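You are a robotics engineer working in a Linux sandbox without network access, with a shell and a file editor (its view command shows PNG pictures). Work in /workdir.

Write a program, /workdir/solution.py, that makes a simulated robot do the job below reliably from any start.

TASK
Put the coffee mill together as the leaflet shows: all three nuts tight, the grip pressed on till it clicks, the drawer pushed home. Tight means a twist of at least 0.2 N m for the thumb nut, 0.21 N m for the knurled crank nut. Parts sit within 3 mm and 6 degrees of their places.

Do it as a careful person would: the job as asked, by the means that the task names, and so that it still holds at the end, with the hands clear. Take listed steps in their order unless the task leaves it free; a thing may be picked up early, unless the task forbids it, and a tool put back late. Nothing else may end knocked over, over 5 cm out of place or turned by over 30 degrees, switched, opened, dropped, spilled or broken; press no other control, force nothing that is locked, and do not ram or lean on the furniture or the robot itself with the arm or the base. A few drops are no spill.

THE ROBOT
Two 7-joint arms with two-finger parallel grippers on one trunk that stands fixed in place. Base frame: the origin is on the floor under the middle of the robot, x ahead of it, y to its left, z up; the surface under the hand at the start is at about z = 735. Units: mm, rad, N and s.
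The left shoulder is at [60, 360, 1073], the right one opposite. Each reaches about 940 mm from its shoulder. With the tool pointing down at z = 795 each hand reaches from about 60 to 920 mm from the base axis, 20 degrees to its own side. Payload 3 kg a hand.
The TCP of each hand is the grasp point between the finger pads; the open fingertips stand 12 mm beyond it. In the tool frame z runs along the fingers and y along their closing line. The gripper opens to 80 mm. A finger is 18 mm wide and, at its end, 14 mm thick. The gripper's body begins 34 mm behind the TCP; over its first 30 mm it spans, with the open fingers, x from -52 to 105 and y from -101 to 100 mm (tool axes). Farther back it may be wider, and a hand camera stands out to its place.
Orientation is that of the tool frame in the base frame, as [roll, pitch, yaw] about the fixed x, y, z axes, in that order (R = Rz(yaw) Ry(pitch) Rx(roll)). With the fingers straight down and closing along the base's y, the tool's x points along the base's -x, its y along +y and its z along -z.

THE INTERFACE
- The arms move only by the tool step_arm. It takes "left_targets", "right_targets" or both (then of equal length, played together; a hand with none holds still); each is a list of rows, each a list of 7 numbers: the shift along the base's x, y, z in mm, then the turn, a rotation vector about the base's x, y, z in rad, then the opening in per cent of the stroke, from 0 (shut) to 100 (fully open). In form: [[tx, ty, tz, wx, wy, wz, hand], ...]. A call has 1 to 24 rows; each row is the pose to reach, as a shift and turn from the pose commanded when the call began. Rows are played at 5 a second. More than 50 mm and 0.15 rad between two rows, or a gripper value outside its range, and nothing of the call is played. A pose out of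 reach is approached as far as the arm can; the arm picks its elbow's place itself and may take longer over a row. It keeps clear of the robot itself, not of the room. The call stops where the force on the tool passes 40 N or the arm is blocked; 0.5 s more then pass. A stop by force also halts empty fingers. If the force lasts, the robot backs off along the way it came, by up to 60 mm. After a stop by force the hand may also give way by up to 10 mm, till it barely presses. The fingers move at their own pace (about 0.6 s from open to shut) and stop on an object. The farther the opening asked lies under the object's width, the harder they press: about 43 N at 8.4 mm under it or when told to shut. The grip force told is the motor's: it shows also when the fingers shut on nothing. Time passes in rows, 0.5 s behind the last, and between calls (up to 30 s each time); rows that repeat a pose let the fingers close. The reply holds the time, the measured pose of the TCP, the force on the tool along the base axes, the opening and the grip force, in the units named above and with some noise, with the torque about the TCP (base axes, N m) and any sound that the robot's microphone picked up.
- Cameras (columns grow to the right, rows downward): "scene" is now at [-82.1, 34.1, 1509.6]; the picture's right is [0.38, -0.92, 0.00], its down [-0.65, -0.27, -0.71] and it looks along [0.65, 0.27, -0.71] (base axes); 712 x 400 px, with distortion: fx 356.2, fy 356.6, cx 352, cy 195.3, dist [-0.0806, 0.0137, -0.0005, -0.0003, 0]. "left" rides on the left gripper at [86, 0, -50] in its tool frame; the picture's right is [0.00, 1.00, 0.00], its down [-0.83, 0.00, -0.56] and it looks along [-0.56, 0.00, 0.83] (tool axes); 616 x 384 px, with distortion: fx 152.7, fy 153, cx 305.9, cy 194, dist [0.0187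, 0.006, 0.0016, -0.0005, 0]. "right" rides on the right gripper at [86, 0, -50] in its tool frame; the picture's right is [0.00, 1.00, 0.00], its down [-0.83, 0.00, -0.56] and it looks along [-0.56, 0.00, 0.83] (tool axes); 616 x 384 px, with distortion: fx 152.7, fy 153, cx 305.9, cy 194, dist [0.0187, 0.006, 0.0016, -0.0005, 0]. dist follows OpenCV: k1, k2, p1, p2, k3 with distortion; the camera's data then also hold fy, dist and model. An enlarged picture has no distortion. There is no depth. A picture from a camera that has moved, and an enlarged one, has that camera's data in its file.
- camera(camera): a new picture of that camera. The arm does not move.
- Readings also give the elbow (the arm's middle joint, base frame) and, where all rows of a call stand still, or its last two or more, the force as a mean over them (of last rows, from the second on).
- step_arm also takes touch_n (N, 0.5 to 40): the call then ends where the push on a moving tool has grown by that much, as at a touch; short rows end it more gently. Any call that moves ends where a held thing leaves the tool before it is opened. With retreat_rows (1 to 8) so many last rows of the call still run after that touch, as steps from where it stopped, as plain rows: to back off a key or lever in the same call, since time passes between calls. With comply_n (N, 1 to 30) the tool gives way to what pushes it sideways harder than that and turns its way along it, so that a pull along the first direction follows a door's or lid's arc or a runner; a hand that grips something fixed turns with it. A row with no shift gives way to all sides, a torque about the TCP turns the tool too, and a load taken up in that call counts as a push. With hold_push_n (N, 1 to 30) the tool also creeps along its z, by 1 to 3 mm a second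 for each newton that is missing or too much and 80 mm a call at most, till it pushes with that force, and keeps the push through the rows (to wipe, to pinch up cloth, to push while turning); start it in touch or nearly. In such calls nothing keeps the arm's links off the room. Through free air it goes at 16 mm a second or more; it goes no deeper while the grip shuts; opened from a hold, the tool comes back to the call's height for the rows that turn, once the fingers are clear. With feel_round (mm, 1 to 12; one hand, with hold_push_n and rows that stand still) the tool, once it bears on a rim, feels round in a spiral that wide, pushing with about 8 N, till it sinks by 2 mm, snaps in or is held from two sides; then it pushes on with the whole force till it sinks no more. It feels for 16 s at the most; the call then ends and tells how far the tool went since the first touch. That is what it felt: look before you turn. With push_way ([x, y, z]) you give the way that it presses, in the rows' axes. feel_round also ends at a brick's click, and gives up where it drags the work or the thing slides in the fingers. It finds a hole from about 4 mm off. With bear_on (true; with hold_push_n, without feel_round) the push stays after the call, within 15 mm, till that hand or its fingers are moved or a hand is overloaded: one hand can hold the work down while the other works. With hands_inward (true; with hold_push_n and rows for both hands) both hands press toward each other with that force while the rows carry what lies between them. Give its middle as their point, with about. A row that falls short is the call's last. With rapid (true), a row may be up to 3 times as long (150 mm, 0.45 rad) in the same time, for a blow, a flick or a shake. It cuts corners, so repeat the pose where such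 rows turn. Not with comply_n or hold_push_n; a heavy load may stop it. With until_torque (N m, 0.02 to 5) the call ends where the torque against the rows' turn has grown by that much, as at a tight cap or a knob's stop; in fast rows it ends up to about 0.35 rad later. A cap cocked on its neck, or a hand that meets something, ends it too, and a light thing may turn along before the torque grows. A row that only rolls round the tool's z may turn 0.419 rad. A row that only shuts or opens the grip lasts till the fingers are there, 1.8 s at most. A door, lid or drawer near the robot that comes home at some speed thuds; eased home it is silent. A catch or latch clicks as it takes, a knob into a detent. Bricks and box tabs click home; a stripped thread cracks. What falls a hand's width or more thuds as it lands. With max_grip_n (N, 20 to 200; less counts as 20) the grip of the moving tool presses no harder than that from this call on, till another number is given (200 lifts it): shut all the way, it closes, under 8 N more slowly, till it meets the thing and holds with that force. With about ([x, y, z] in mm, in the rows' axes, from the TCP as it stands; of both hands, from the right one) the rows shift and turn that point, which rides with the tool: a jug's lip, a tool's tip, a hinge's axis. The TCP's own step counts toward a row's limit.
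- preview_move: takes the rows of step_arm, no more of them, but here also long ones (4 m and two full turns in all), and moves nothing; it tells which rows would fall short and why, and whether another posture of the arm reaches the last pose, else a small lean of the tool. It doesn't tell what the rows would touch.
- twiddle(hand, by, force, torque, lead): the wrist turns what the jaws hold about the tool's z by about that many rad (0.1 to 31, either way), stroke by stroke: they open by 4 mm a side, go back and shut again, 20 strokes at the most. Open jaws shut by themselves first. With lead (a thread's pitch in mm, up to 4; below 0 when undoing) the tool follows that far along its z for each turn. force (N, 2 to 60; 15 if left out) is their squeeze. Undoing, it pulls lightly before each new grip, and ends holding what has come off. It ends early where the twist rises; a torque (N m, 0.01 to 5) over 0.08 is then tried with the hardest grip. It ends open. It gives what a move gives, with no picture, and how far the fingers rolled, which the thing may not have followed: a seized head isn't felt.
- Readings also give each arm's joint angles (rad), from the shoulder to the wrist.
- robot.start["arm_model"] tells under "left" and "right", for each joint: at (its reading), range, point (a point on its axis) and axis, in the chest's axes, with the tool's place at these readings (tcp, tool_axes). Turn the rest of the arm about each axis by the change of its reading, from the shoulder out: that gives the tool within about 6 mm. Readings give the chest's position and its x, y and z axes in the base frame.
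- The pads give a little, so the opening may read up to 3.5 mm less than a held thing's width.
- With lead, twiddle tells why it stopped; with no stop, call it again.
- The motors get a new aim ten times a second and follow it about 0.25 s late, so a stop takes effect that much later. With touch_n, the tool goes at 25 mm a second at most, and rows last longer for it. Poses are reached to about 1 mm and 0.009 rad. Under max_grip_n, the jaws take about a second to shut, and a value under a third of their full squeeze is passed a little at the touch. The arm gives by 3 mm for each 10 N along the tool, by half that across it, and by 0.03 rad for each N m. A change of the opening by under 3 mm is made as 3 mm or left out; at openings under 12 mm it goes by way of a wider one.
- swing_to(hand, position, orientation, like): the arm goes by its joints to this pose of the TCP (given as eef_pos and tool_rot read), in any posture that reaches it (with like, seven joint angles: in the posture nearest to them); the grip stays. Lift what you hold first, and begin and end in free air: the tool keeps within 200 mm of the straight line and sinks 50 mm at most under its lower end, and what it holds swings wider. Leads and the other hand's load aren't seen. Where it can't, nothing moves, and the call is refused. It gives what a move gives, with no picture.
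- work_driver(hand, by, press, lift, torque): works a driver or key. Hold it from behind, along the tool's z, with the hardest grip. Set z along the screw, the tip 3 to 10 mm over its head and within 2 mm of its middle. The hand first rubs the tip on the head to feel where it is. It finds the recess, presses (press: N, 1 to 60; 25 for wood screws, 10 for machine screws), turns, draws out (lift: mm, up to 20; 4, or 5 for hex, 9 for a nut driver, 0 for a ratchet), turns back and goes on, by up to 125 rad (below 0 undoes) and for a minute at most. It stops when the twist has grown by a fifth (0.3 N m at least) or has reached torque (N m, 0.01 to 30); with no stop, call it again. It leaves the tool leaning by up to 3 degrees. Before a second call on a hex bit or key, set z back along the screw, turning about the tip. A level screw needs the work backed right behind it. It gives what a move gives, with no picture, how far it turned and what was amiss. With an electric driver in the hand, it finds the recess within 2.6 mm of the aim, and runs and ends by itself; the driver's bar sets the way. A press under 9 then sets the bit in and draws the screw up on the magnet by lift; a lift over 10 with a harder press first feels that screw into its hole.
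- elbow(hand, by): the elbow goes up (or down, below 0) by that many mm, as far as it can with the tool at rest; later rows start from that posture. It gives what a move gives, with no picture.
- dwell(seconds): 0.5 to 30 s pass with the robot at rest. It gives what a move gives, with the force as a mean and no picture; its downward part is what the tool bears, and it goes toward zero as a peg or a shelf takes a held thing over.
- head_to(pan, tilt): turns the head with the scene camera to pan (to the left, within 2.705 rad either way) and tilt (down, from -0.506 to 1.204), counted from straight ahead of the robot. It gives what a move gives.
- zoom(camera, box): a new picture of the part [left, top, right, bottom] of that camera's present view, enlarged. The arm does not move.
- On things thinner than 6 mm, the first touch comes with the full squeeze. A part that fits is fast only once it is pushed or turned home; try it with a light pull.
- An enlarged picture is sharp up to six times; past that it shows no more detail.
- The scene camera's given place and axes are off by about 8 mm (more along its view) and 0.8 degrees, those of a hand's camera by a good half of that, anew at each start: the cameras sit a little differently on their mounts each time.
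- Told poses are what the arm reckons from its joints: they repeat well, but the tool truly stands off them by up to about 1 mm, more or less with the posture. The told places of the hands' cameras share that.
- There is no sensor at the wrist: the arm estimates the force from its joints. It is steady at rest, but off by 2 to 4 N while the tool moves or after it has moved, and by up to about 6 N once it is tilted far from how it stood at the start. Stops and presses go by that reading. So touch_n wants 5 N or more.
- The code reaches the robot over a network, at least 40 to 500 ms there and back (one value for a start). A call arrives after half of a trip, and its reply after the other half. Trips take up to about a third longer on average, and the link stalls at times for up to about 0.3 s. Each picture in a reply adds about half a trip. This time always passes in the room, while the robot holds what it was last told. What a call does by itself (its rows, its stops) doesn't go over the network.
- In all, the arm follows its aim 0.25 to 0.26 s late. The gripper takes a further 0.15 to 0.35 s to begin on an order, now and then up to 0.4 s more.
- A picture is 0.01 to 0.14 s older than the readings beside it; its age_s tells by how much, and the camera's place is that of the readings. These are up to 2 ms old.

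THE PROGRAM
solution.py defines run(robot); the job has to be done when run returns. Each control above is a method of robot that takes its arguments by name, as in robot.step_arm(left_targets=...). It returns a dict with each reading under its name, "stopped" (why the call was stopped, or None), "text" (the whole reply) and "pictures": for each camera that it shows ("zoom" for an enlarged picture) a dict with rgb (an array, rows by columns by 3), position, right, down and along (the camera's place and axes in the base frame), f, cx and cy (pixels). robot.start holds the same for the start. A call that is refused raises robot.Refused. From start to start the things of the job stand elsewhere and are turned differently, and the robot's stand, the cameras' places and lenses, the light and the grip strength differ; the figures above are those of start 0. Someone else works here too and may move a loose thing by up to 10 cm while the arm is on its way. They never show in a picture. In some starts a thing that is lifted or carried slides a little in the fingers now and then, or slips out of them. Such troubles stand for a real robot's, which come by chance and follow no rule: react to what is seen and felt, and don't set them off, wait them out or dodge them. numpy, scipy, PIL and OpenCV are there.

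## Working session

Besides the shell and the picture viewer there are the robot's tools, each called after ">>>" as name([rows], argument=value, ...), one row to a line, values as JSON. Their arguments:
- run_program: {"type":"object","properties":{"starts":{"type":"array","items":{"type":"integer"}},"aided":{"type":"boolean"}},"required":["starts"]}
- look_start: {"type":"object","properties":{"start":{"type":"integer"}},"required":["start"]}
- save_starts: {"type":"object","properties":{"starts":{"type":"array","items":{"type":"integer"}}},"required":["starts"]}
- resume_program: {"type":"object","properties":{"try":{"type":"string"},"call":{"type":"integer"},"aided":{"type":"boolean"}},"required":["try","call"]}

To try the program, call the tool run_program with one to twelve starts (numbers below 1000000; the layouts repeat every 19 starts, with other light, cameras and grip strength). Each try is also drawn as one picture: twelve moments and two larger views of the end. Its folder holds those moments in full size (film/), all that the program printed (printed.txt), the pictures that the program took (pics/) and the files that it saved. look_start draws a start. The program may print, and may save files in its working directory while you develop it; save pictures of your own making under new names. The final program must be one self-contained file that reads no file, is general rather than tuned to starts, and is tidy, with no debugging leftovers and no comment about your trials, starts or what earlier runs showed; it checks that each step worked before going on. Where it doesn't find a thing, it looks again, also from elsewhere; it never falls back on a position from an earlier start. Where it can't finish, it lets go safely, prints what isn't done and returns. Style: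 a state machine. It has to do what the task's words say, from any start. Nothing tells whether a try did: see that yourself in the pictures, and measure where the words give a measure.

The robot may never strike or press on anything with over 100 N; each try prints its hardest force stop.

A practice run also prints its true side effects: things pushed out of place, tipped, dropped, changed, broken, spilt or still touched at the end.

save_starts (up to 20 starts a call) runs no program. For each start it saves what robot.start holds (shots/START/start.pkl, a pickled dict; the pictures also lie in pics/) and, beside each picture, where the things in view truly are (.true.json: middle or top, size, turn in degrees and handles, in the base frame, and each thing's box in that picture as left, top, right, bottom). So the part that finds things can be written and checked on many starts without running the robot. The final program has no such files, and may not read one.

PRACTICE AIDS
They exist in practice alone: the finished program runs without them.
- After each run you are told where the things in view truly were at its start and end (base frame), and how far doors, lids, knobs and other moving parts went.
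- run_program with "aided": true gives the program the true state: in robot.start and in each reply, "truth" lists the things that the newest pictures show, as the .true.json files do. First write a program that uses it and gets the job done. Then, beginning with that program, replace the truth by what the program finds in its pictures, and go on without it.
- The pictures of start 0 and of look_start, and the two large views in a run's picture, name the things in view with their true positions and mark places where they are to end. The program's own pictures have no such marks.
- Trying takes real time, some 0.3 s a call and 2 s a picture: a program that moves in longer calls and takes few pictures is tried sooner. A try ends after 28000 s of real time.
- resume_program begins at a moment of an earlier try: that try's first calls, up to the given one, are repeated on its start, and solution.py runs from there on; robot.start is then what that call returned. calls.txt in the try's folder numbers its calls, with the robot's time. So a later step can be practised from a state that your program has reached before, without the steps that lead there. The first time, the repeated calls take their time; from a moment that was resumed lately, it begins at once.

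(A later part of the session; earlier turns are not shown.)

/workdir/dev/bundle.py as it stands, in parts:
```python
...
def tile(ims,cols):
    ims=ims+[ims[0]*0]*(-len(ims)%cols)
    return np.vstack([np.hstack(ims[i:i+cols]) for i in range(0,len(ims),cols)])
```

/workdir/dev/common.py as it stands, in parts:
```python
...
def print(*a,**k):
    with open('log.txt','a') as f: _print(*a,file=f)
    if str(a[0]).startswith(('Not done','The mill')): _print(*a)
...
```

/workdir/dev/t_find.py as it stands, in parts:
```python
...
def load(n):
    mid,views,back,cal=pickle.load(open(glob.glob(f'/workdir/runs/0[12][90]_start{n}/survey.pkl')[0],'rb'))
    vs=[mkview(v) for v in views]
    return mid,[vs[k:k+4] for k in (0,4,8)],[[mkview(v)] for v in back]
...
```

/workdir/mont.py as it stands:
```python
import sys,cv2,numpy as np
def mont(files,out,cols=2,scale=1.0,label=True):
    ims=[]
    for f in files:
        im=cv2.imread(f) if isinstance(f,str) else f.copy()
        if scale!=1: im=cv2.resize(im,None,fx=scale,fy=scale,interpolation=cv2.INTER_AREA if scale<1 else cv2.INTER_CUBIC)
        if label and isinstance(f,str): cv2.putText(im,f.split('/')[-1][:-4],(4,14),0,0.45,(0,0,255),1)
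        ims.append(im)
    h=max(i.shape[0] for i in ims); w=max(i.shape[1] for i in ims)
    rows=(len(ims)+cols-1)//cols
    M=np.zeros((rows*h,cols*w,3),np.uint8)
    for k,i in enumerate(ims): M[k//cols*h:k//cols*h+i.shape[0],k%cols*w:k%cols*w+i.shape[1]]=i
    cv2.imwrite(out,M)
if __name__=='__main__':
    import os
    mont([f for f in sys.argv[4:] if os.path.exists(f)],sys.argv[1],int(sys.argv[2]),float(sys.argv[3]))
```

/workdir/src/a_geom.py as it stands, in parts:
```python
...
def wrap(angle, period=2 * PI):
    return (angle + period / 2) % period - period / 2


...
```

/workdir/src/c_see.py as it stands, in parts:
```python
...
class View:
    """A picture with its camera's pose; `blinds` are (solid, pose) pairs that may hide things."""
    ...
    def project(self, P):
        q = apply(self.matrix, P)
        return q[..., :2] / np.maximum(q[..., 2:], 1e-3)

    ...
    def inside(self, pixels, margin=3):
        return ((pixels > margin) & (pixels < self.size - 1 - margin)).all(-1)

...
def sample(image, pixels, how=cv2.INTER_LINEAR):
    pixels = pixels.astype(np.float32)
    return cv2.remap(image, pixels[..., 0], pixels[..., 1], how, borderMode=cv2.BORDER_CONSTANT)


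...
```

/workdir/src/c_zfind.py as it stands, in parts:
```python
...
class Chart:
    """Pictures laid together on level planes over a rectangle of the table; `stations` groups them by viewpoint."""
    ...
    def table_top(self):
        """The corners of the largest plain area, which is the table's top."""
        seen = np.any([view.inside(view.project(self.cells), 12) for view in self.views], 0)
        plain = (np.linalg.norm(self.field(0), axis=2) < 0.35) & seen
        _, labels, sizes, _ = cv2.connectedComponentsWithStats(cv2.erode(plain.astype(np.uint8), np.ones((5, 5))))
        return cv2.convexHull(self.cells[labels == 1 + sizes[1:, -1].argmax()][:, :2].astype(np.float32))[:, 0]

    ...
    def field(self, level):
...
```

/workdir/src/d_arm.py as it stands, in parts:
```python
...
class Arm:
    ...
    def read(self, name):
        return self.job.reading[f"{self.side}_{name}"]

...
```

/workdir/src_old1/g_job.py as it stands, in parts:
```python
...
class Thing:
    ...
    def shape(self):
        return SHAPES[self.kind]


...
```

>>> run_program(starts=[19,22], aided=true)

```text
start 19: the program ran to its end; ended at 473 s after 124 calls; force stops 0; side effects: none; picture: runs/034_start19/film.png
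truly, at the start (base frame, mm): coffee mill case middle [547.0, 468.0, 808.0], turned 179.0 degrees; ring burr middle [541.0, 595.0, 748.0], turned 174.0 degrees; burr spindle middle [636.0, 631.0, 804.0], turned -102.0 degrees; brass mill hopper middle [619.0, 771.0, 757.0], turned 122.0 degrees; bearing bridge middle [416.0, 692.0, 740.0], turned -78.0 degrees; mill crank middle [684.0, 20.0, 748.0], turned -81.0 degrees; wooden mill drawer middle [700.0, 383.0, 754.0], turned -179.0 degrees; thumb nut middle [536.0, 314.0, 742.0], turned 99.0 degrees; thumb nut middle [506.0, 114.0, 742.0], turned -45.0 degrees; knurled crank nut middle [610.0, 280.0, 745.0], turned -130.0 degrees; crank grip middle [571.0, 121.0, 752.0], turned 9.0 degrees; spindle block middle [636.0, 631.0, 742.0], turned -102.0 degrees; table down button middle [345.0, -3.0, 692.0], slid to -0.0 (shut 0.0, open 2.0); table up button middle [345.0, 40.0, 692.0], slid to -0.0 (shut 0.0, open 2.0)
truly, at the end (base frame, mm): coffee mill case middle [547.0, 468.0, 808.0], turned 179.0 degrees; ring burr middle [541.0, 595.0, 748.0], turned 174.0 degrees; burr spindle middle [636.0, 631.0, 804.0], turned -102.0 degrees; brass mill hopper middle [619.0, 771.0, 757.0], turned 122.0 degrees; bearing bridge middle [416.0, 692.0, 740.0], turned -78.0 degrees; mill crank middle [684.0, 20.0, 748.0], turned -81.0 degrees; wooden mill drawer middle [700.0, 383.0, 754.0], turned -179.0 degrees; thumb nut middle [536.0, 314.0, 742.0], turned 99.0 degrees; thumb nut middle [506.0, 114.0, 742.0], turned -45.0 degrees; knurled crank nut middle [610.0, 280.0, 745.0], turned -130.0 degrees; crank grip middle [571.0, 121.0, 752.0], turned 9.0 degrees
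truly, parts that move: table down button slides from 0 (shut) to 2 (open) mm: -0 at the start, -0 to -0 on the way, -0 at the end; table up button slides from 0 (shut) to 2 (open) mm: -0 at the start, -0 to -0 on the way, -0 at the end; sit-stand table top slides from 0 (shut) to 400 (open) mm: -0 at the start, -0 to -0 on the way, -0 at the end
Not done: ring, spindle, hopper, bridge, thumb1, thumb2, crank, knurled, grip, drawer

start 22: the program ran to its end; ended at 2879 s after 1870 calls; force stops 0; side effects: none; picture: runs/034_start22/film.png
truly, at the start (base frame, mm): coffee mill case middle [768.0, 334.0, 808.0], turned -124.0 degrees; ring burr middle [488.0, 385.0, 748.0], turned -129.0 degrees; burr spindle middle [577.0, 527.0, 804.0], turned -79.0 degrees; brass mill hopper middle [558.0, 753.0, 757.0], turned -146.0 degrees; bearing bridge middle [690.0, 681.0, 740.0], turned -56.0 degrees; mill crank middle [580.0, 101.0, 748.0], turned -61.0 degrees; wooden mill drawer middle [720.0, 148.0, 754.0], turned 125.0 degrees; thumb nut middle [546.0, 261.0, 742.0], turned 162.0 degrees; thumb nut middle [751.0, -8.0, 742.0], turned -94.0 degrees; knurled crank nut middle [493.0, 245.0, 745.0], turned 175.0 degrees; crank grip middle [463.0, 44.0, 752.0], turned -156.0 degrees; spindle block middle [577.0, 527.0, 742.0], turned -79.0 degrees
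truly, at the end (base frame, mm): coffee mill case middle [768.0, 332.0, 808.0], turned -125.0 degrees; ring burr middle [768.0, 333.0, 814.0], turned -125.0 degrees; burr spindle middle [768.0, 332.0, 852.0], turned -137.0 degrees; brass mill hopper middle [768.0, 334.0, 837.0], turned -126.0 degrees; bearing bridge middle [768.0, 333.0, 866.0], turned -125.0 degrees; mill crank middle [744.0, 300.0, 904.0], turned -127.0 degrees; wooden mill drawer middle [750.0, 345.0, 766.0], turned -125.0 degrees; thumb nut middle [802.0, 382.0, 878.0], turned 87.0 degrees; thumb nut middle [734.0, 283.0, 878.0], turned -112.0 degrees; knurled crank nut middle [768.0, 332.0, 913.0], turned 47.0 degrees; crank grip middle [718.0, 267.0, 916.0], turned -117.0 degrees
truly, parts that move: table up button slides from 0 (shut) to 2 (open) mm: -0 at the start, -0 to -0 on the way, -0 at the end; table down button slides from 0 (shut) to 2 (open) mm: -0 at the start, -0 to -0 on the way, -0 at the end; sit-stand table top slides from 0 (shut) to 400 (open) mm: -0 at the start, -0 to -0 on the way, -0 at the end
The mill is put together.
```

```bash
cd /workdir; grep -v "fit \|TOUCH" runs/034_start19/log.txt | cut -c1-200 | head -40; echo ------; grep -v "] fit \|TOUCH\|] down\|] stroke\|recognise\|] find\|] seen\|] inspect\|TRUE" runs/034_start22/log.txt | cut -c1-170 | head -150
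```

```text
>>> on_survey None t 0.0 w None call 0
   [27] find case 0.73 True [545.62 469.13 734.73] yaw -0.98 tilt [0.07 0.19]
   [27] find leaflet 0.48 True [732.85 727.81 734.5 ] yaw -81.06 tilt [-0.01 -0.01]
   [27] find drawer 0.66 True [699.88 414.28 734.42] yaw -178.89 tilt [ 0.03 -0.02]
   [27] find ring 0.65 True [540.83 595.6  734.48] yaw 176.30 tilt [0.01 0.01]
   [27] find crank 0.56 True [677.47  58.43 734.49] yaw -81.38 tilt [-0.  0.]
   [27] find stand 0.54 True [635.9  632.98 734.52] yaw 78.41 tilt [0.02 0.01]
   [27] find thumb 0.80 True [535.64 314.87 734.5 ] yaw 0.00 tilt [-0. -0.]
   [27] find knurled 0.80 True [609.77 279.77 734.49] yaw 0.00 tilt [-0. -0.]
   [27] find grip 0.78 True [572.05 121.79 734.49] yaw 0.00 tilt [0. 0.]
   [27] find thumb 0.75 True [505.09 113.71 734.5 ] yaw -0.00 tilt [-0. -0.]
   FOUND case [545.62 469.13 734.73] yaw 179.02 tilt [-0.07 -0.19] False
   FOUND leaflet [732.85 727.81 734.5 ] yaw -81.06 tilt [-0.01 -0.01] False
   FOUND block [635.9  632.98 734.52] yaw 78.41 tilt [0.02 0.01] False
   FOUND ring [540.83 595.6  734.48] yaw 176.30 tilt [0.01 0.01] False
   FOUND spindle [635.9  632.98 748.52] yaw 78.41 tilt [0.02 0.01] False
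   FOUND hopper [545.62 469.13 734.73] yaw 179.02 tilt [-0.07 -0.19] True
   FOUND bridge [545.62 469.13 734.73] yaw 179.02 tilt [-0.07 -0.19] True
   FOUND thumb1 [535.64 314.87 734.5 ] yaw 0.00 tilt [-0. -0.] False
   FOUND thumb2 [505.09 113.71 734.5 ] yaw -0.00 tilt [-0. -0.] False
   FOUND crank [677.47  58.43 734.49] yaw -81.38 tilt [-0.  0.] False
   FOUND knurled [609.77 279.77 734.49] yaw 0.00 tilt [-0. -0.] False
   FOUND grip [572.05 121.79 734.49] yaw 0.00 tilt [0. 0.] False
   FOUND drawer [699.88 414.28 734.42] yaw -178.89 tilt [ 0.03 -0.02] False
>>> on_search None t 24.8 w None call 27
   [33] recognise hopper 0.13 0.13 [ 0.03 -0.01 -0.02] lean 0 [622.99 327.86 734.49] yaw -0.00 tilt [-0. -0.]
   [33] recognise hopper 0.26 0.26 [ 0.01 -0.01 -0.01] lean 72 [599.9  353.06 762.97] yaw -139.88 tilt [ 0.03 71.56]
   [33] recognise hopper 0.16 0.16 [ 0.   -0.   -0.01] lean 68 [601.58 351.93 761.6 ] yaw -141.61 tilt [-0.23 67.79]
   [33] recognise hopper 0.13 0.13 [-0.02  0.01  0.01] lean 180 [593.59 310.24 779.51] yaw 35.84 tilt [170.89 -55.25]
   [33] recognise hopper 0.04 0.04 [ 0.04 -0.03 -0.06] lean 0 [522.99 362.33 734.48] yaw -0.01 tilt [-0. -0.]
   [33] recognise hopper 0.01 0.01 [ 0.14 -0.11 -0.13] lean 70 [525.69 397.49 762.47] yaw -90.96 tilt [-0.05 70.12]
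   [33] recognise hopper 0.09 0.09 [ 0.14 -0.11 -0.15] lean 69 [534.33 395.37 761.87] yaw -88.67 tilt [ 0.17 68.54]
   [33] recognise hopper 0.12 0.12 [-0.05  0.    0.01] lean 178 [523.64 340.61 779.46] yaw 10.44 tilt [-177.36   16.26]
   [33] recognise hopper 0.18 0.18 [0.13 0.01 0.08] lean 0 [686.11 383.32 734.48] yaw 0.00 tilt [0. 0.]
   [33] recognise hopper 0.49 0.49 [-0.01  0.04  0.12] lean 69 [663.84 369.85 762.1 ] yaw -1.76 tilt [-0.3  69.14]
   [33] recognise hopper 0.49 0.49 [0.06 0.03 0.12] lean 69 [662.58 383.41 761.89] yaw -4.67 tilt [-0.46 68.68]
   [33] recognise hopper 0.27 0.27 [0.03 0.04 0.08] lean 178 [685.17 389.86 779.47] yaw -83.92 tilt [-132.72 -119.3 ]
   [33] recognise hopper 0.14 0.14 [-0. -0.  0.] lean 0 [418.18 464.08 734.5 ] yaw -0.00 tilt [0. 0.]
   [33] recognise hopper 0.56 0.56 [ 0.01 -0.   -0.01] lean 62 [415.8  495.21 759.59] yaw -179.52 tilt [ 0.16 62.08]
   [33] recognise hopper 0.29 0.29 [-0.16 -0.    0.02] lean 70 [468.54 532.94 762.37] yaw -144.42 tilt [ 0.01 69.94]
------
>>> on_survey None t 0.0 w None call 0
   FOUND case [766.71 334.72 734.4 ] yaw -123.45 tilt [0.03 0.01] False
   FOUND leaflet [786.95 685.45 734.42] yaw -92.74 tilt [ 0.   -0.01] False
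   FOUND block [575.96 527.64 734.51] yaw 10.54 tilt [0.02 0.03] False
   FOUND ring [487.76 384.03 734.46] yaw 51.49 tilt [ 0. -0.] False
   FOUND spindle [575.96 527.64 748.51] yaw 10.54 tilt [0.02 0.03] False
   FOUND hopper [557.33 752.77 734.43] yaw 0.00 tilt [-0.01  0.02] False
   FOUND bridge [688.76 682.46 734.46] yaw 124.17 tilt [0.01 0.  ] False
   FOUND thumb1 [545.52 260.98 734.51] yaw -0.00 tilt [0. 0.] False
   FOUND thumb2 [750.14  -6.53 734.49] yaw 0.00 tilt [0. 0.] False
   FOUND crank [560.77 136.37 734.49] yaw -61.12 tilt [ 0.   -0.01] False
   FOUND knurled [492.58 245.15 734.5 ] yaw -0.00 tilt [-0.  0.] False
   FOUND grip [462.86  43.68 734.49] yaw 0.00 tilt [0. 0.] False
   FOUND drawer [742.92 165.2  734.42] yaw 125.39 tilt [0.03 0.  ] False
>>> PLAN ring 4.4 left True [ 0.  0. 21.] yaw -45.00 tilt [0. 0.]
>>> on_fetch ring t 12.8 w 80.0 call 27
>>> PLAN ring 4.4 left True [ 0.  0. 21.] yaw 135.00 tilt [0. 0.]
>>> on_fetch ring t 54.8 w 57.0 call 31
>>> on_fit ring t 63.5 w 42.0 call 40
>>> on_check ring t 78.0 w 51.0 call 49
>>> PLAN spindle 0.0 left True [ 0.  0. 90.] yaw -30.00 tilt [0. 0.]
>>> on_fetch spindle t 78.0 w 51.0 call 51
>>> on_fit spindle t 88.0 w 11.2 call 60
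>>> on_check spindle t 102.7 w 20.2 call 70
>>> PLAN hopper 4.5 left True [-30.12  30.12  44.5 ] yaw 39.83 tilt [-20.88  27.43]
>>> on_fetch hopper t 102.7 w 20.2 call 72
>>> on_fit hopper t 117.1 w 5.2 call 81
>>> on_check hopper t 143.5 w 14.2 call 92
>>> PLAN bridge 3.7 left True [ 0.  0. 15.] yaw 180.00 tilt [0. 0.]
>>> on_fetch bridge t 143.5 w 14.2 call 94
>>> on_fit bridge t 160.6 w 21.4 call 104
>>> on_check bridge t 175.8 w 30.4 call 113
>>> PLAN thumb1 1.7 left True [ 0.  0. 16.] yaw -15.00 tilt [0. 0.]
>>> on_fetch thumb1 t 175.8 w 30.4 call 115
>>> on_fit thumb1 t 191.9 w 25.1 call 125
>>> on_fasten thumb1 t 205.1 w 34.0 call 134
   ! 140 twiddle ['fingers rolled: 17.977', 'strokes: 7']
   ! 148 twiddle ['fingers rolled: 17.977', 'strokes: 7']
   ! 156 twiddle ['fingers rolled: 1.885', 'strokes: 3', 'stopped: the twist at the wrist rose to the torque asked for']
>>> on_check thumb1 t 385.7 w 40.4 call 162
>>> PLAN thumb2 4.1 left True [ 0.  0. 16.] yaw -60.00 tilt [0. 0.]
>>> on_fetch thumb2 t 385.7 w 40.4 call 164
>>> on_fit thumb2 t 401.6 w 25.1 call 174
>>> on_fasten thumb2 t 411.4 w 34.0 call 183
   ! 189 twiddle ['fingers rolled: 18.5', 'strokes: 7']
   ! 196 twiddle ['fingers rolled: 18.5', 'strokes: 7']
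   ! 203 twiddle ['fingers rolled: 2.793', 'strokes: 6', 'stopped: the twist at the wrist rose to the torque asked for']
>>> on_check thumb2 t 620.9 w 40.2 call 208
>>> on_slide thumb2 t 620.9 w 40.2 call 210
>>> PLAN crank 2.8 left True [ 0.   0.  14.5] yaw 0.00 tilt [0. 0.]
>>> on_fetch crank t 620.9 w 40.2 call 210
>>> on_fit crank t 639.9 w 21.4 call 220
fit: the crank does not go onto its seat
>>> on_recover crank t 1009.3 w 21.4 call 518
>>> on_relay crank t 1010.6 w 21.4 call 519
>>> PLAN crank 2.8 left True [ 0.   0.  14.5] yaw 0.00 tilt [0. 0.]
>>> on_fetch crank t 1028.6 w 35.5 call 526
>>> on_fit crank t 1035.8 w 21.4 call 535
fit: the crank does not go onto its seat
>>> on_recover crank t 1324.2 w 21.4 call 767
>>> on_relay crank t 1325.5 w 21.4 call 768
>>> PLAN crank 2.8 left True [ 0.   0.  14.5] yaw 0.00 tilt [0. 0.]
>>> on_fetch crank t 1343.3 w 35.5 call 775
>>> on_fit crank t 1350.5 w 21.4 call 784
fit: the crank does not go onto its seat
>>> on_recover crank t 1711.8 w 21.4 call 1076
>>> on_relay crank t 1713.2 w 21.4 call 1077
>>> PLAN crank 2.8 left True [ 0.   0.  14.5] yaw 0.00 tilt [0. 0.]
>>> on_fetch crank t 1731.0 w 35.5 call 1084
>>> on_fit crank t 1738.2 w 21.4 call 1093
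fit: the crank does not go onto its seat
>>> on_recover crank t 2060.9 w 21.4 call 1351
>>> on_relay crank t 2062.3 w 21.4 call 1352
>>> PLAN crank 2.8 left True [ 0.   0.  14.5] yaw 0.00 tilt [0. 0.]
>>> on_fetch crank t 2080.9 w 35.5 call 1359
>>> on_fit crank t 2088.3 w 21.4 call 1368
>>> on_check crank t 2194.8 w 30.4 call 1453
>>> PLAN knurled 1.5 left True [ 0.  0. 16.] yaw -60.00 tilt [0. 0.]
>>> on_fetch knurled t 2194.8 w 30.4 call 1455
>>> on_fit knurled t 2211.2 w 28.9 call 1465
>>> on_fasten knurled t 2220.1 w 37.9 call 1473
   ! 1620 step_arm ['stopped in row 5 (left hand): the torque grew by the amount asked; the commanded pose is now the measured one']
   ! 1628 step_arm ['stopped in row 2 (left hand): the torque grew by the amount asked; the commanded pose is now the measured one']
   ! 1632 step_arm ['stopped in row 11 (left hand): the torque grew by the amount asked; the commanded pose is now the measured one']
   ! 1636 step_arm ['stopped in row 4 (left hand): the torque grew by the amount asked; the commanded pose is now the measured one']
>>> on_check knurled t 2478.7 w 40.9 call 1642
>>> on_align knurled t 2478.7 w 40.9 call 1644
   [1653] crank off 17.7 [765.91 332.4  891.43] yaw -142.62 tilt [-0.04  0.85]
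   [1662] crank off 2.0 [767.35 332.12 891.24] yaw -126.91 tilt [-0.04  0.07]
>>> PLAN grip 0.0 left True [ 0.  0. 26.] yaw -90.00 tilt [0. 0.]
>>> on_fetch grip t 2528.0 w 40.9 call 1662
>>> on_fit grip t 2552.5 w 29.7 call 1672
>>> on_fasten grip t 2564.3 w 38.7 call 1682
   [1689] pressed 13 [-0.2  0.5  1.4] False [-1.52  0.25 -0.59] yaw 0.12 tilt [-0.56 -0.  ]
   [1690] pressed 20 [-0.8  0.7  2.2] True [-0.89  0.74  0.91] yaw 0.24 tilt [-0.27 -0.34]
>>> on_check grip t 2578.7 w 43.8 call 1692
>>> on_align grip t 2578.7 w 43.8 call 1695
   [1698] crank off -2.3 [768.13 333.89 891.44] yaw -122.53 tilt [0.01 6.03]
   [1707] crank off -0.0 [768.34 332.59 891.55] yaw -124.64 tilt [-0.03  6.2 ]
>>> PLAN drawer 1.5 left False [ 0. 35. 30.] yaw 90.00 tilt [0. 0.]
>>> on_fetch drawer t 2598.4 w 40.8 call 1707
>>> on_relay drawer t 2626.1 w 57.4 call 1717
>>> PLAN drawer 1.4 left True [ 0. 12. 30.] yaw 90.00 tilt [  0.   -11.46]
>>> on_fetch drawer t 2641.4 w 71.4 call 1724
>>> on_fit drawer t 2649.5 w 57.4 call 1733
   [1739] slid [ -0.19 -58.79   0.92] yaw -0.20 tilt [0.   0.01]
>>> on_fasten drawer t 2670.8 w 77.4 call 1743
   [1746] pushed 8 [ 0.32  0.88 -0.34] yaw 0.19 tilt [ 0.19 -0.24]
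   [1750] pushed 14 [-0.17  0.03 -0.38] yaw -0.04 tilt [-0.34 -0.01]
   [1754] pushed 22 [-0.57  0.05 -0.34] yaw -0.16 tilt [-0.35 -0.03]
   [1758] pushed 30 [-0.71 -0.67 -1.34] yaw 0.28 tilt [-0.35 -0.08]
fasten: the drawer does not go home
>>> on_recover drawer t 2695.5 w 0.0 call 1761
>>> on_fasten drawer t 2704.0 w 10.0 call 1763
   [1766] pushed 8 [ 0.26 -0.03  0.21] yaw 0.10 tilt [0.04 0.25]
   [1770] pushed 14 [-0.26 -0.89 -0.56] yaw -0.00 tilt [-0.25 -0.25]
   [1774] pushed 22 [ 0.07 -0.53 -0.73] yaw 0.09 tilt [-0.25 -0.2 ]
   [1778] pushed 30 [ 0.08 -0.51 -0.42] yaw -0.02 tilt [-0.25 -0.26]
fasten: the drawer does not go home
>>> on_recover drawer t 2733.8 w 0.0 call 1781
>>> on_fasten drawer t 2742.0 w 10.0 call 1783
   [1786] pushed 8 [-0.31 -1.14  0.04] yaw -0.07 tilt [-0.25 -0.15]
   [1791] pushed 14 [-0.16 -0.96 -0.51] yaw 0.06 tilt [-0.25 -0.16]
   [1795] pushed 22 [-0.6  -1.07 -0.7 ] yaw 0.07 tilt [-0.25 -0.16]
   [1799] pushed 30 [-0.47 -0.4  -0.7 ] yaw -0.10 tilt [-0.54  0.12]
fasten: the drawer does not go home
>>> on_recover drawer t 2769.6 w 0.0 call 1802
>>> on_fasten drawer t 2777.9 w 10.0 call 1804
   [1807] pushed 8 [-0.53 -0.84 -0.37] yaw 0.06 tilt [-0.37 -0.1 ]
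   [1811] pushed 14 [-1.25 -1.37 -0.91] yaw 0.13 tilt [-0.48 -0.16]
   [1815] pushed 22 [-0.23 -0.93 -1.23] yaw -0.02 tilt [-0.08 -0.17]
   [1819] pushed 30 [-0.35 -0.38 -0.26] yaw 0.20 tilt [ 0.03 -0.17]
fasten: the drawer does not go home
>>> on_recover drawer t 2802.2 w 0.0 call 1822
>>> on_fasten drawer t 2807.6 w 10.0 call 1824
   [1827] pushed 8 [-1.17 -1.08 -1.09] yaw 0.26 tilt [-0.08 -0.28]
   [1832] pushed 14 [-0.82 -1.06 -1.88] yaw -0.13 tilt [-0.48 -0.05]
   [1836] pushed 22 [-0.66 -1.24 -0.7 ] yaw -0.09 tilt [-0.48 -0.12]
   [1840] pushed 30 [-0.46 -0.9  -0.79] yaw -0.06 tilt [-0.48 -0.11]
fasten: the drawer does not go home
>>> on_recover drawer t 2832.6 w 0.0 call 1843
>>> on_fasten drawer t 2838.2 w 10.0 call 1845
   [1848] pushed 8 [-0.15 -1.1  -0.47] yaw -0.24 tilt [-0.19 -0.  ]
   [1852] pushed 14 [-1.21 -1.08 -0.31] yaw 0.23 tilt [-0.14  0.1 ]
   [1856] pushed 22 [-1.38 -1.28 -1.64] yaw -0.06 tilt [-0.42 -0.13]
   [1860] pushed 30 [-0.53 -0.68 -1.02] yaw 0.22 tilt [ 0.03 -0.4 ]
>>> on_check drawer t 2863.5 w 0.0 call 1864
>>> on_finish None t 2863.5 w 0.0 call 1866
The mill is put together.
```

```bash
cd /workdir; ls runs/034_start19/pics | head -40 | tr '\n' ' '; echo; grep "inspect spindle\|inspect drawer\|inspect crank\|inspect grip" runs/034_start22/log.txt | cut -c1-140 | head -20; grep "TRUE" runs/034_start22/log.txt | cut -c1-200 | head -12; grep "] down" runs/034_start22/log.txt | sed -n '8,16p;420,470p' | cut -c1-100 | awk 'NR%3==0'
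```

```text
000_left.json 000_left.png 000_right.json 000_right.png 000_scene.json 000_scene.png 002_zoom.json 002_zoom.png 003_zoom.json 003_zoom.png 004_zoom.json 004_zoom.png 005_zoom.json 005_zoom.png 006_zoom.json 006_zoom.png 008_zoom.json 008_zoom.png 009_zoom.json 009_zoom.png 010_zoom.json 010_zoom.png 011_zoom.json 011_zoom.png 015_zoom.json 015_zoom.png 016_zoom.json 016_zoom.png 017_zoom.json 017_zoom.png 018_zoom.json 018_zoom.png 020_zoom.json 020_zoom.png 021_zoom.json 021_zoom.png 022_zoom.json 022_zoom.png 023_zoom.json 023_zoom.png 
   [72] inspect spindle 0.79 [ 0.25  0.24 -0.85] yaw -0.13 tilt [0.21 0.36]
   [1455] inspect crank 0.43 [-0.11 -0.67  1.18] yaw 0.47 tilt [-0.52  2.02]
   [1686] inspect grip 0.88 [ 0.59 -0.23  0.61] yaw -0.03 tilt [ 0.21 -0.49]
   [1695] inspect grip 0.85 [ 0.82 -0.33 -0.77] yaw -2.16 tilt [ 0.05 -0.24]
   [1749] inspect drawer 0.90 [ 0.08 -2.46  0.26] yaw 0.42 tilt [ 0.02 -0.12]
   [1753] inspect drawer 0.96 [ 0.01 -2.44  0.44] yaw 0.53 tilt [-0.04 -0.11]
   [1757] inspect drawer 0.97 [-0.13 -2.7   0.68] yaw 0.59 tilt [-0.08 -0.05]
   [1761] inspect drawer 0.92 [ 0.01 -2.17  0.74] yaw 0.88 tilt [-0.05 -0.15]
   [1769] inspect drawer 0.92 [-0.31 -3.05  0.87] yaw 1.02 tilt [-0.02 -0.14]
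   [1773] inspect drawer 0.91 [-0.1  -2.74  0.98] yaw 1.19 tilt [ 0.02 -0.07]
   [1777] inspect drawer 0.97 [ 0.08 -2.77  0.77] yaw 1.35 tilt [-0.06 -0.06]
   [1781] inspect drawer 0.89 [-0.38 -3.35  1.07] yaw 1.52 tilt [-0.05 -0.18]
   [1790] inspect drawer 0.91 [-0.52 -3.1   0.78] yaw 1.36 tilt [-0.07 -0.22]
   [1794] inspect drawer 0.89 [-0.49 -3.    1.01] yaw 1.22 tilt [ 0.01 -0.05]
   [1798] inspect drawer 0.92 [ 0.28 -2.17  0.84] yaw 2.03 tilt [ 0.05 -0.01]
   [1802] inspect drawer 0.97 [-0.72 -2.7   0.96] yaw 1.37 tilt [-0.01 -0.19]
   [1810] inspect drawer 0.90 [-0.51 -3.63  0.88] yaw 1.67 tilt [-0.06 -0.23]
   [1814] inspect drawer 0.91 [-0.37 -3.42  0.95] yaw 2.02 tilt [-0.07 -0.1 ]
   [1818] inspect drawer 0.94 [-0.14 -2.55  1.01] yaw 2.12 tilt [-0.  -0.1]
   [1822] inspect drawer 0.89 [-0.53 -3.25  1.02] yaw 1.84 tilt [-0.   -0.24]
   TRUE [([768.0, 334.0, 814.0], -123.0, 0)] case [([768.0, 334.0, 808.0], -124.0, 0)] crank [([580.0, 101.0, 748.0], -61.0, 0)]
   TRUE [([768.0, 334.0, 852.0], -122.0, 0)] case [([768.0, 334.0, 808.0], -124.0, 0)] crank [([580.0, 101.0, 748.0], -61.0, 0)]
   TRUE [([767.0, 333.0, 837.0], -135.0, 0)] case [([768.0, 334.0, 808.0], -124.0, 0)] crank [([580.0, 101.0, 748.0], -61.0, 0)]
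   TRUE [([768.0, 335.0, 866.0], -123.0, 0)] case [([768.0, 334.0, 808.0], -124.0, 0)] crank [([580.0, 101.0, 748.0], -61.0, 0)]
   TRUE [([801.0, 385.0, 878.0], 86.0, 0), ([751.0, -8.0, 742.0], -94.0, 0)] case [([768.0, 335.0, 808.0], -124.0, 0)] crank [([580.0, 101.0, 748.0], -61.0, 0)]
   TRUE [([802.0, 382.0, 878.0], 85.0, 0), ([733.0, 284.0, 878.0], -114.0, 0)] case [([767.0, 333.0, 808.0], -125.0, 0)] crank [([580.0, 101.0, 748.0], -61.0, 0)]
   TRUE [([746.0, 299.0, 902.0], -122.0, 4)] case [([767.0, 333.0, 808.0], -125.0, 0)] crank [([746.0, 299.0, 902.0], -122.0, 4)]
   TRUE [([767.0, 333.0, 913.0], 31.0, 0)] case [([767.0, 333.0, 808.0], -125.0, 0)] crank [([735.0, 309.0, 904.0], -143.0, 0)]
   TRUE [([720.0, 265.0, 917.0], -114.0, 0)] case [([767.0, 333.0, 808.0], -125.0, 0)] crank [([744.0, 300.0, 904.0], -125.0, 0)]
   TRUE [([750.0, 345.0, 766.0], -125.0, 0)] case [([768.0, 332.0, 808.0], -125.0, 0)] crank [([744.0, 300.0, 904.0], -127.0, 1)]
   [231] down 1 [-0.04 -0.29 11.03] yaw 0.15 tilt [0.07 0.15]
   [237] down 4 [ 0.1  -0.06 11.13] yaw -0.08 tilt [-0.33  0.09]
   [243] down 7 [-0.89 -0.76 10.83] yaw 0.03 tilt [-0.16 -0.2 ]
   [1159] down 16 [-0.05  1.03 11.89] yaw -0.28 tilt [0.05 0.23]
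   [1165] down 1 [-1.24  0.37 10.79] yaw 0.12 tilt [-0.01 -0.05]
   [1171] down 4 [-1.32 -0.26 11.69] yaw 0.12 tilt [0.05 0.12]
   [1177] down 7 [-1.7  -0.04 11.99] yaw -0.17 tilt [0.05 0.06]
   [1183] down 10 [-2.26 -0.11 11.99] yaw -0.17 tilt [-0.07 -0.05]
   [1189] down 13 [-2.13  1.48 11.88] yaw -0.05 tilt [-0.24 -0.28]
   [1195] down 16 [-1.06  1.03 10.89] yaw -0.17 tilt [ 0.16 -0.05]
   [1201] down 19 [-1.15  0.94 10.69] yaw -0.17 tilt [ 0.05 -0.05]
   [1207] down 22 [-0.13 -0.45 11.99] yaw 0.12 tilt [-0.18  0.12]
   [1218] down 0 [-0.1   0.59 11.73] yaw 0.03 tilt [0.04 0.29]
   [1224] down 3 [ 0.1   0.74 11.83] yaw -0.03 tilt [0.16 0.12]
   [1230] down 6 [ 0.31  0.27 11.83] yaw -0.03 tilt [0.16 0.12]
   [1236] down 9 [ 0.46 -0.13 12.03] yaw -0.03 tilt [0.1  0.12]
   [1242] down 12 [ 0.2  -1.04 11.83] yaw 0.03 tilt [0.04 0.23]
   [1248] down 15 [-1.08 -0.79 12.13] yaw 0.09 tilt [0.16 0.35]
   [1254] down 18 [-1.26  0.27 11.03] yaw -0.03 tilt [0.21 0.06]
   [1260] down 21 [-0.85  1.6  10.73] yaw -0.03 tilt [ 0.04 -0.05]
```

```bash
cd /workdir && ls runs/034_start22/ | grep -E "o(174[6-9]|22[2-9]|23[0-1]|186)" | tr '\n' ' '; python3 mont.py /tmp/m.png 2 1.0 runs/034_start22/o1748_x.jpg runs/034_start22/o1749_drawer.jpg runs/034_start22/o225_x.jpg runs/034_start22/o1869_end.jpg 2>&1 | tail -1; grep "\[174[6-9]\]" runs/034_start22/log.txt | cut -c1-200
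```

```text
o1748_x.jpg o1749_drawer.jpg o1863_x.jpg o1864_drawer.jpg o1865_x.jpg o1866_drawer.jpg o186_x.jpg o222_crank.jpg o223_x.jpg    [1746] pushed 8 [ 0.32  0.88 -0.34] yaw 0.19 tilt [ 0.19 -0.24]
   [1748] fit x [767.67 332.84 734.85] yaw -124.71 tilt [-0.06  0.05] share 0.60 | moved [ 0.5   0.56 -0.13] yaw -0.16 tilt [0.01 0.  ]
   [1748] fit x [767.78 332.71 734.77] yaw -124.76 tilt [-0.06  0.05] share 0.61 | moved [ 0.04  0.16 -0.08] yaw -0.05 tilt [0. 0.]
   [1748] fit x [767.67 332.84 734.85] yaw -124.71 tilt [-0.06  0.05] share 0.60 | moved [ 0.5   0.56 -0.13] yaw -0.16 tilt [0.01 0.  ]
   [1748] fit x [767.72 332.34 734.88] yaw -125.61 tilt [-0.07  0.04] share 0.57 | moved [-0.36  0.02 -0.09] yaw 1.23 tilt [ 0.01 -0.  ]
   [1749] fit drawer [721.6  364.64 747.79] yaw -124.34 tilt [-0.04 -0.07] share 0.90 | moved [0.08 0.54 0.26] yaw 0.26 tilt [ 0.02 -0.12]
   [1749] inspect drawer 0.90 [ 0.08 -2.46  0.26] yaw 0.42 tilt [ 0.02 -0.12]
```

```bash
cd /workdir && ls runs/034_start22/ | grep end; python3 mont.py /tmp/m.png 2 1.0 runs/034_start22/o1748_x.jpg runs/034_start22/o1749_drawer.jpg runs/034_start22/o223_x.jpg runs/034_start22/o1863_x.jpg
```

```text
o1870_end.jpg
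```

View /tmp/m.png

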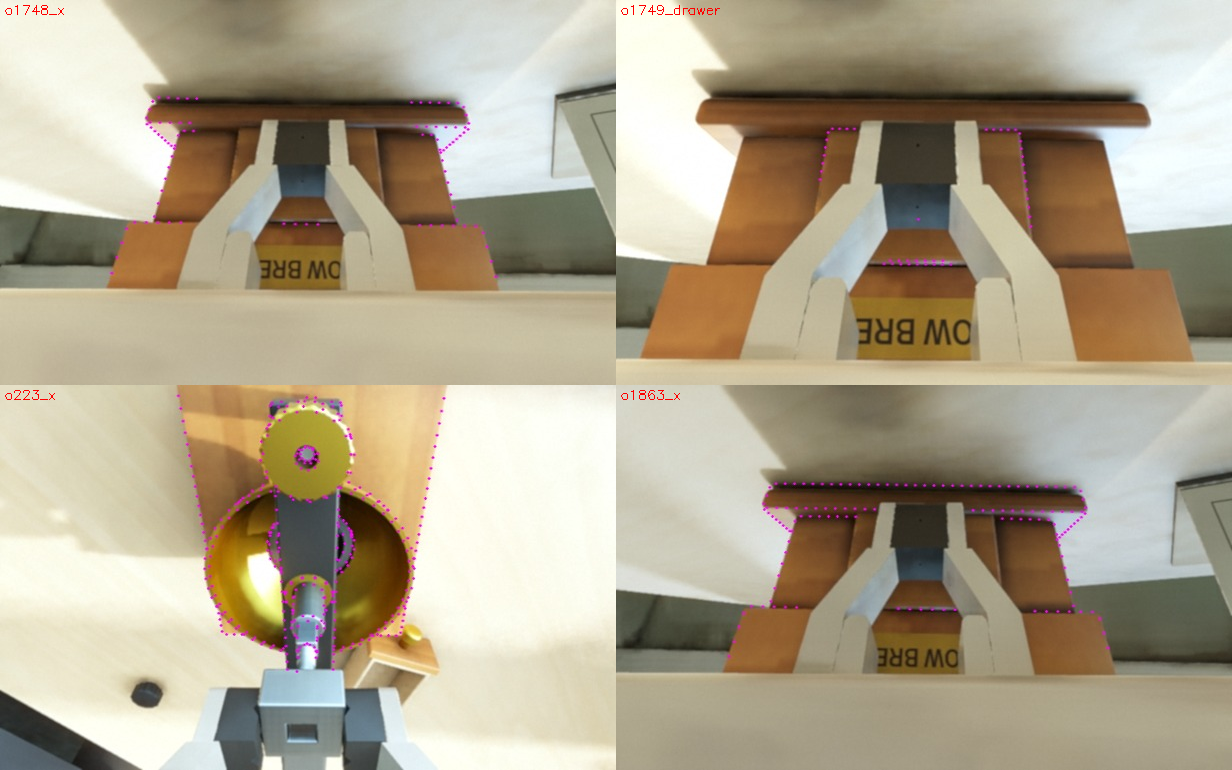

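```bash
cd /workdir && cat runs/034_start19/pics/020_zoom.json | head -c 600; echo; head -30 runs/034_start19/calls.txt | cut -c1-90 | awk 'NR%3==1'; cat > dev/t_top.py <<'EOF'
exec(open('/workdir/dev/t_find.py').read().split("if __name__")[0])
import json
def pic(run,k):
    d=json.load(open(f'{run}/pics/{k:03d}_zoom.json')); d['rgb']=cv2.imread(f'{run}/pics/{k:03d}_zoom.png')[...,::-1].copy(); return View(d)
def mosaic(chart):
    tot=np.zeros((*chart.cells.shape[:2],3)); cnt=np.zeros(chart.cells.shape[:2])+1e-6
    for v in chart.views:
        px=v.project(chart.cells); m=v.inside(px)*1.0
        tot+=sample(v.image,px)*m[...,None]; cnt+=m
    return (tot/cnt[...,None]).astype(np.uint8)[...,::-1].copy()
def show_top(chart,top):
    a=mosaic(chart); b=cv2.cvtColor((np.linalg.norm(chart.field(0),axis=2)*255).clip(0,255).astype(np.uint8),cv2.COLOR_GRAY2BGR)
    for im in(a,b): cv2.polylines(im,[((top-chart.cells[0,0,:2])/2).astype(np.int32)],True,(0,0,255),1)
    return np.hstack([a,b])
if __name__=='__main__':
    run='runs/034_start19'; ks=sorted(int(os.path.basename(f)[:3]) for f in glob.glob(run+'/pics/0[0-2]*_zoom.png')); print(ks)
EOF
python3 dev/t_top.py
```

```text
{"position": [393.9, 798.0, 1135.7], "right": [-0.0009, 1.0, 0.0016], "down": [0.8265, -0.0001, 0.5629], "along": [0.5629, 0.0019, -0.8265], "f": 536.0, "cx": 586.1, "cy": 492.1, "age_s": 0.095}
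1 2.5 s step_arm
4 4.2 s zoom
7 6.1 s zoom
10 7.9 s zoom
13 16.6 s zoom
16 18.5 s zoom
19 20.4 s zoom
22 24.8 s step_arm
25 26.5 s zoom
28 61.0 s step_arm
[2, 3, 4, 5, 6, 8, 9, 10, 11, 15, 16, 17, 18, 20, 21, 22, 23, 24, 27, 28, 29]
```

```bash
cd /workdir && python3 - <<'EOF'
import json,glob
for f in sorted(glob.glob('runs/034_start19/pics/0[0-2]*_zoom.json')):
    d=json.load(open(f)); print(f[-13:-10],d['position'],d['f'],d['cx'],d['cy'])
EOF
```

```text
002 [394.0, 97.7, 1134.8] 532.9 567.2 -55.6
003 [394.0, 97.7, 1134.8] 532.9 47.5 -55.6
004 [394.0, 97.7, 1134.8] 756.4 719.0 -184.2
005 [394.0, 97.7, 1134.8] 751.2 -94.9 -185.6
006 [394.0, 97.7, 1134.8] 536.0 586.1 492.1
008 [394.0, 97.7, 1134.8] 536.8 28.5 492.5
009 [394.0, 97.7, 1134.8] 530.3 583.4 192.6
010 [394.0, 97.7, 1134.8] 530.3 31.6 192.6
011 [394.0, 97.7, 1134.8] 284.9 307.5 103.3
015 [394.0, 798.0, 1135.7] 531.8 569.2 -54.6
016 [393.9, 798.0, 1135.7] 533.3 49.6 -54.8
017 [393.9, 798.0, 1135.7] 807.2 732.0 -179.5
018 [393.9, 798.0, 1135.7] 806.3 -94.3 -179.3
020 [393.9, 798.0, 1135.7] 536.0 586.1 492.1
021 [393.9, 798.0, 1135.7] 536.8 28.5 492.5
022 [393.9, 798.0, 1135.7] 530.3 583.4 192.6
023 [393.9, 798.0, 1135.7] 530.3 31.6 192.6
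024 [393.9, 798.0, 1135.7] 284.9 307.5 103.3
027 [393.9, 447.9, 1134.4] 536.0 586.1 492.1
028 [394.0, 448.1, 1134.4] 536.8 28.5 492.5
029 [394.0, 448.0, 1134.4] 530.3 583.4 192.6
```

```bash
cd /workdir && cat >> dev/t_top.py <<'EOF'
    st=[[pic(run,k) for k in ks] for ks in ((6,8,9,10),(20,21,22,23),(27,28,29,30))]
    ch=Chart(st,(330,408-700),(960,408+700)); top=ch.table_top()
    mid,st,back=load(0); c2=Chart(st,(330,408-700),(960,408+700))
    cv2.imwrite('/tmp/m.png',np.hstack([show_top(ch,top),show_top(c2,c2.table_top())]))
EOF
ls runs/034_start19/pics/03*png | head -3; python3 dev/t_top.py
```

```text
runs/034_start19/pics/030_zoom.png
runs/034_start19/pics/031_zoom.png
runs/034_start19/pics/035_zoom.png
[2, 3, 4, 5, 6, 8, 9, 10, 11, 15, 16, 17, 18, 20, 21, 22, 23, 24, 27, 28, 29]
```

View /tmp/m.png

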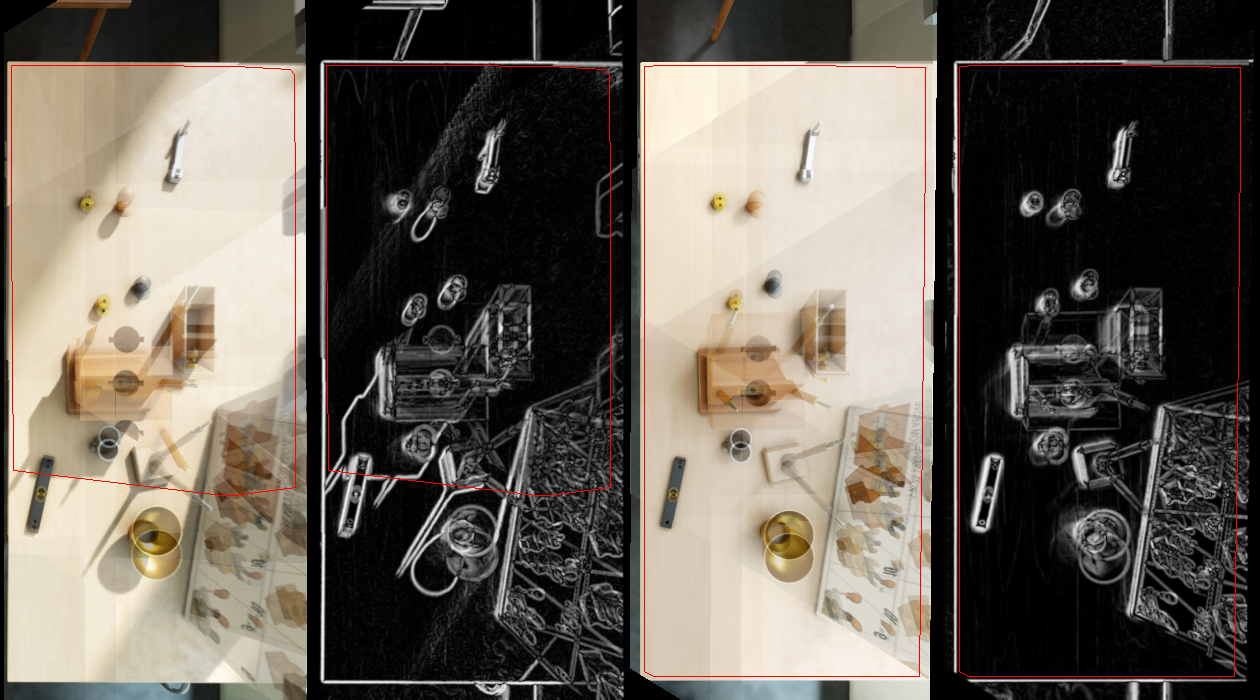

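```bash
cd /workdir && cat > /tmp/t.py <<'EOF'
exec(open('/workdir/dev/t_top.py').read().split("if __name__=='__main__':\n    run")[0])
ims=[]
for n in range(19):
    got,top=pickle.load(open(f'dev/got{n}.pkl','rb')); (cx,cy),(w,h),a=cv2.minAreaRect(top.astype(np.float32))
    mid,st,back=load(n); print(n,f'mid {mid:.0f}',top.min(0),top.max(0),f'{w:.0f} {h:.0f} a {wrap(a,90):.1f}')
    c=Chart(st,(250,mid-850),(1050,mid+850)); ims.append(cv2.resize(mosaic(c),None,fx=.42,fy=.42,interpolation=cv2.INTER_AREA))
cv2.imwrite('/tmp/m.png',tile(ims,10))
EOF
python3 /tmp/t.py
```

```text
Traceback (most recent call last):
  File "/tmp/t.py", line 5, in <module>
    mid,st,back=load(n); print(n,f'mid {mid:.0f}',top.min(0),top.max(0),f'{w:.0f} {h:.0f} a {wrap(a,90):.1f}')
                                       ^^^^^^^^^
TypeError: unsupported format string passed to numpy.ndarray.__format__
```

View /tmp/m.png

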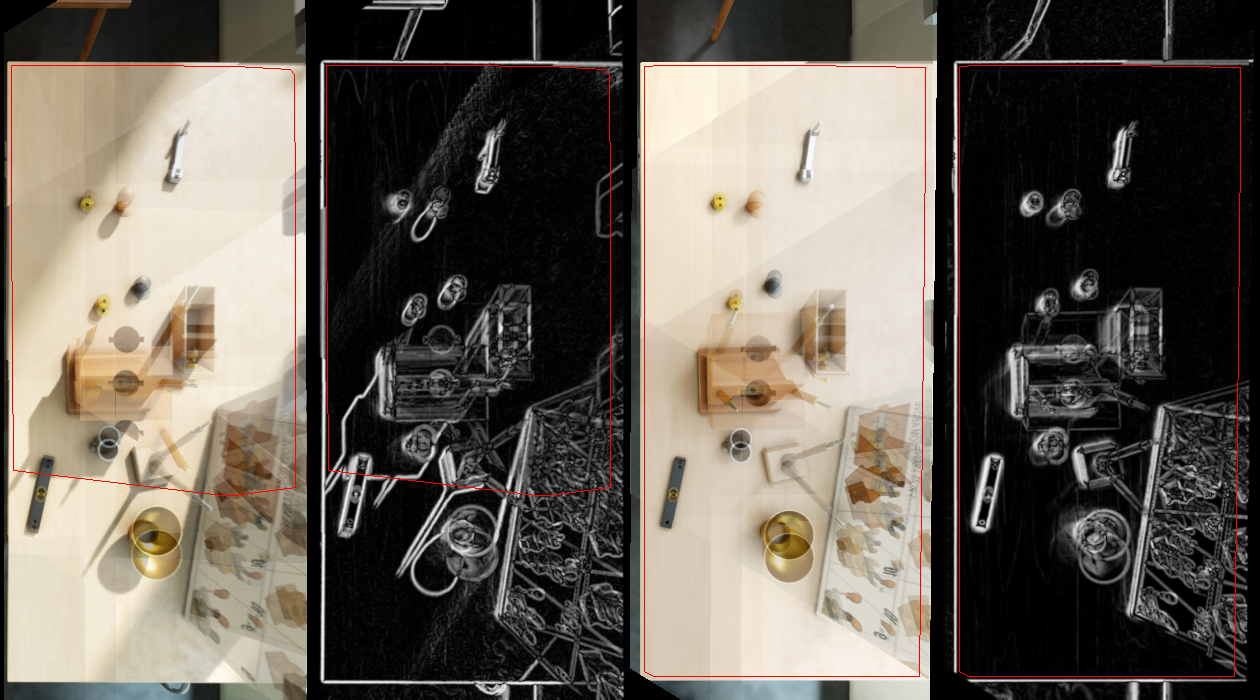

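```bash
cd /workdir && sed -i 's/mid,st,back=load(n); print/mid,st,back=load(n); mid=mid[1]; print/' /tmp/t.py && python3 /tmp/t.py
```

```text
0 mid 332 [ 358.   -161.55] [ 920.   1030.45] 1192 562 a 0.0
1 mid 317 [ 408.   -263.19] [928.   960.81] 520 1224 a 0.0
2 mid 225 [ 360.  -216.5] [926.  923.5] 1140 566 a 0.0
3 mid 219 [ 358.   -210.69] [926.   917.31] 567 1128 a 0.1
4 mid 247 [ 406.   -260.92] [924.   945.08] 517 1207 a 0.1
5 mid 264 [ 406.   -260.32] [928.   961.68] 521 1224 a 0.4
6 mid 364 [ 358.   -211.36] [ 920.   1018.64] 1230 562 a 0.0
7 mid 366 [ 358.   -211.43] [ 934.   1030.57] 576 1242 a 0.0
8 mid 289 [ 360.   -210.99] [922.   987.01] 1198 562 a 0.0
9 mid 304 [ 408.   -264.07] [926.   961.93] 517 1226 a 0.1
10 mid 188 [ 456.   -261.76] [916.   886.24] 459 1148 a 0.1
11 mid 310 [ 408.   -389.94] [936.   964.06] 527 1354 a 0.2
12 mid 301 [ 408.   -261.01] [936.   962.99] 1224 528 a 0.0
13 mid 337 [ 358.   -110.62] [ 922.   1035.38] 1146 564 a 0.0
14 mid 370 [ 360.   -211.82] [ 920.   1014.18] 560 1226 a 0.0
15 mid 285 [ 410. -261.] [936. 983.] 1244 526 a 0.0
16 mid 354 [ 408.   -161.65] [ 924.   1052.35] 514 1215 a 0.1
17 mid -316 [  406.   -1015.76] [924.   162.24] 1178 518 a 0.0
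18 mid 180 [ 408.   -261.42] [922.   878.58] 514 1140 a 0.0
```

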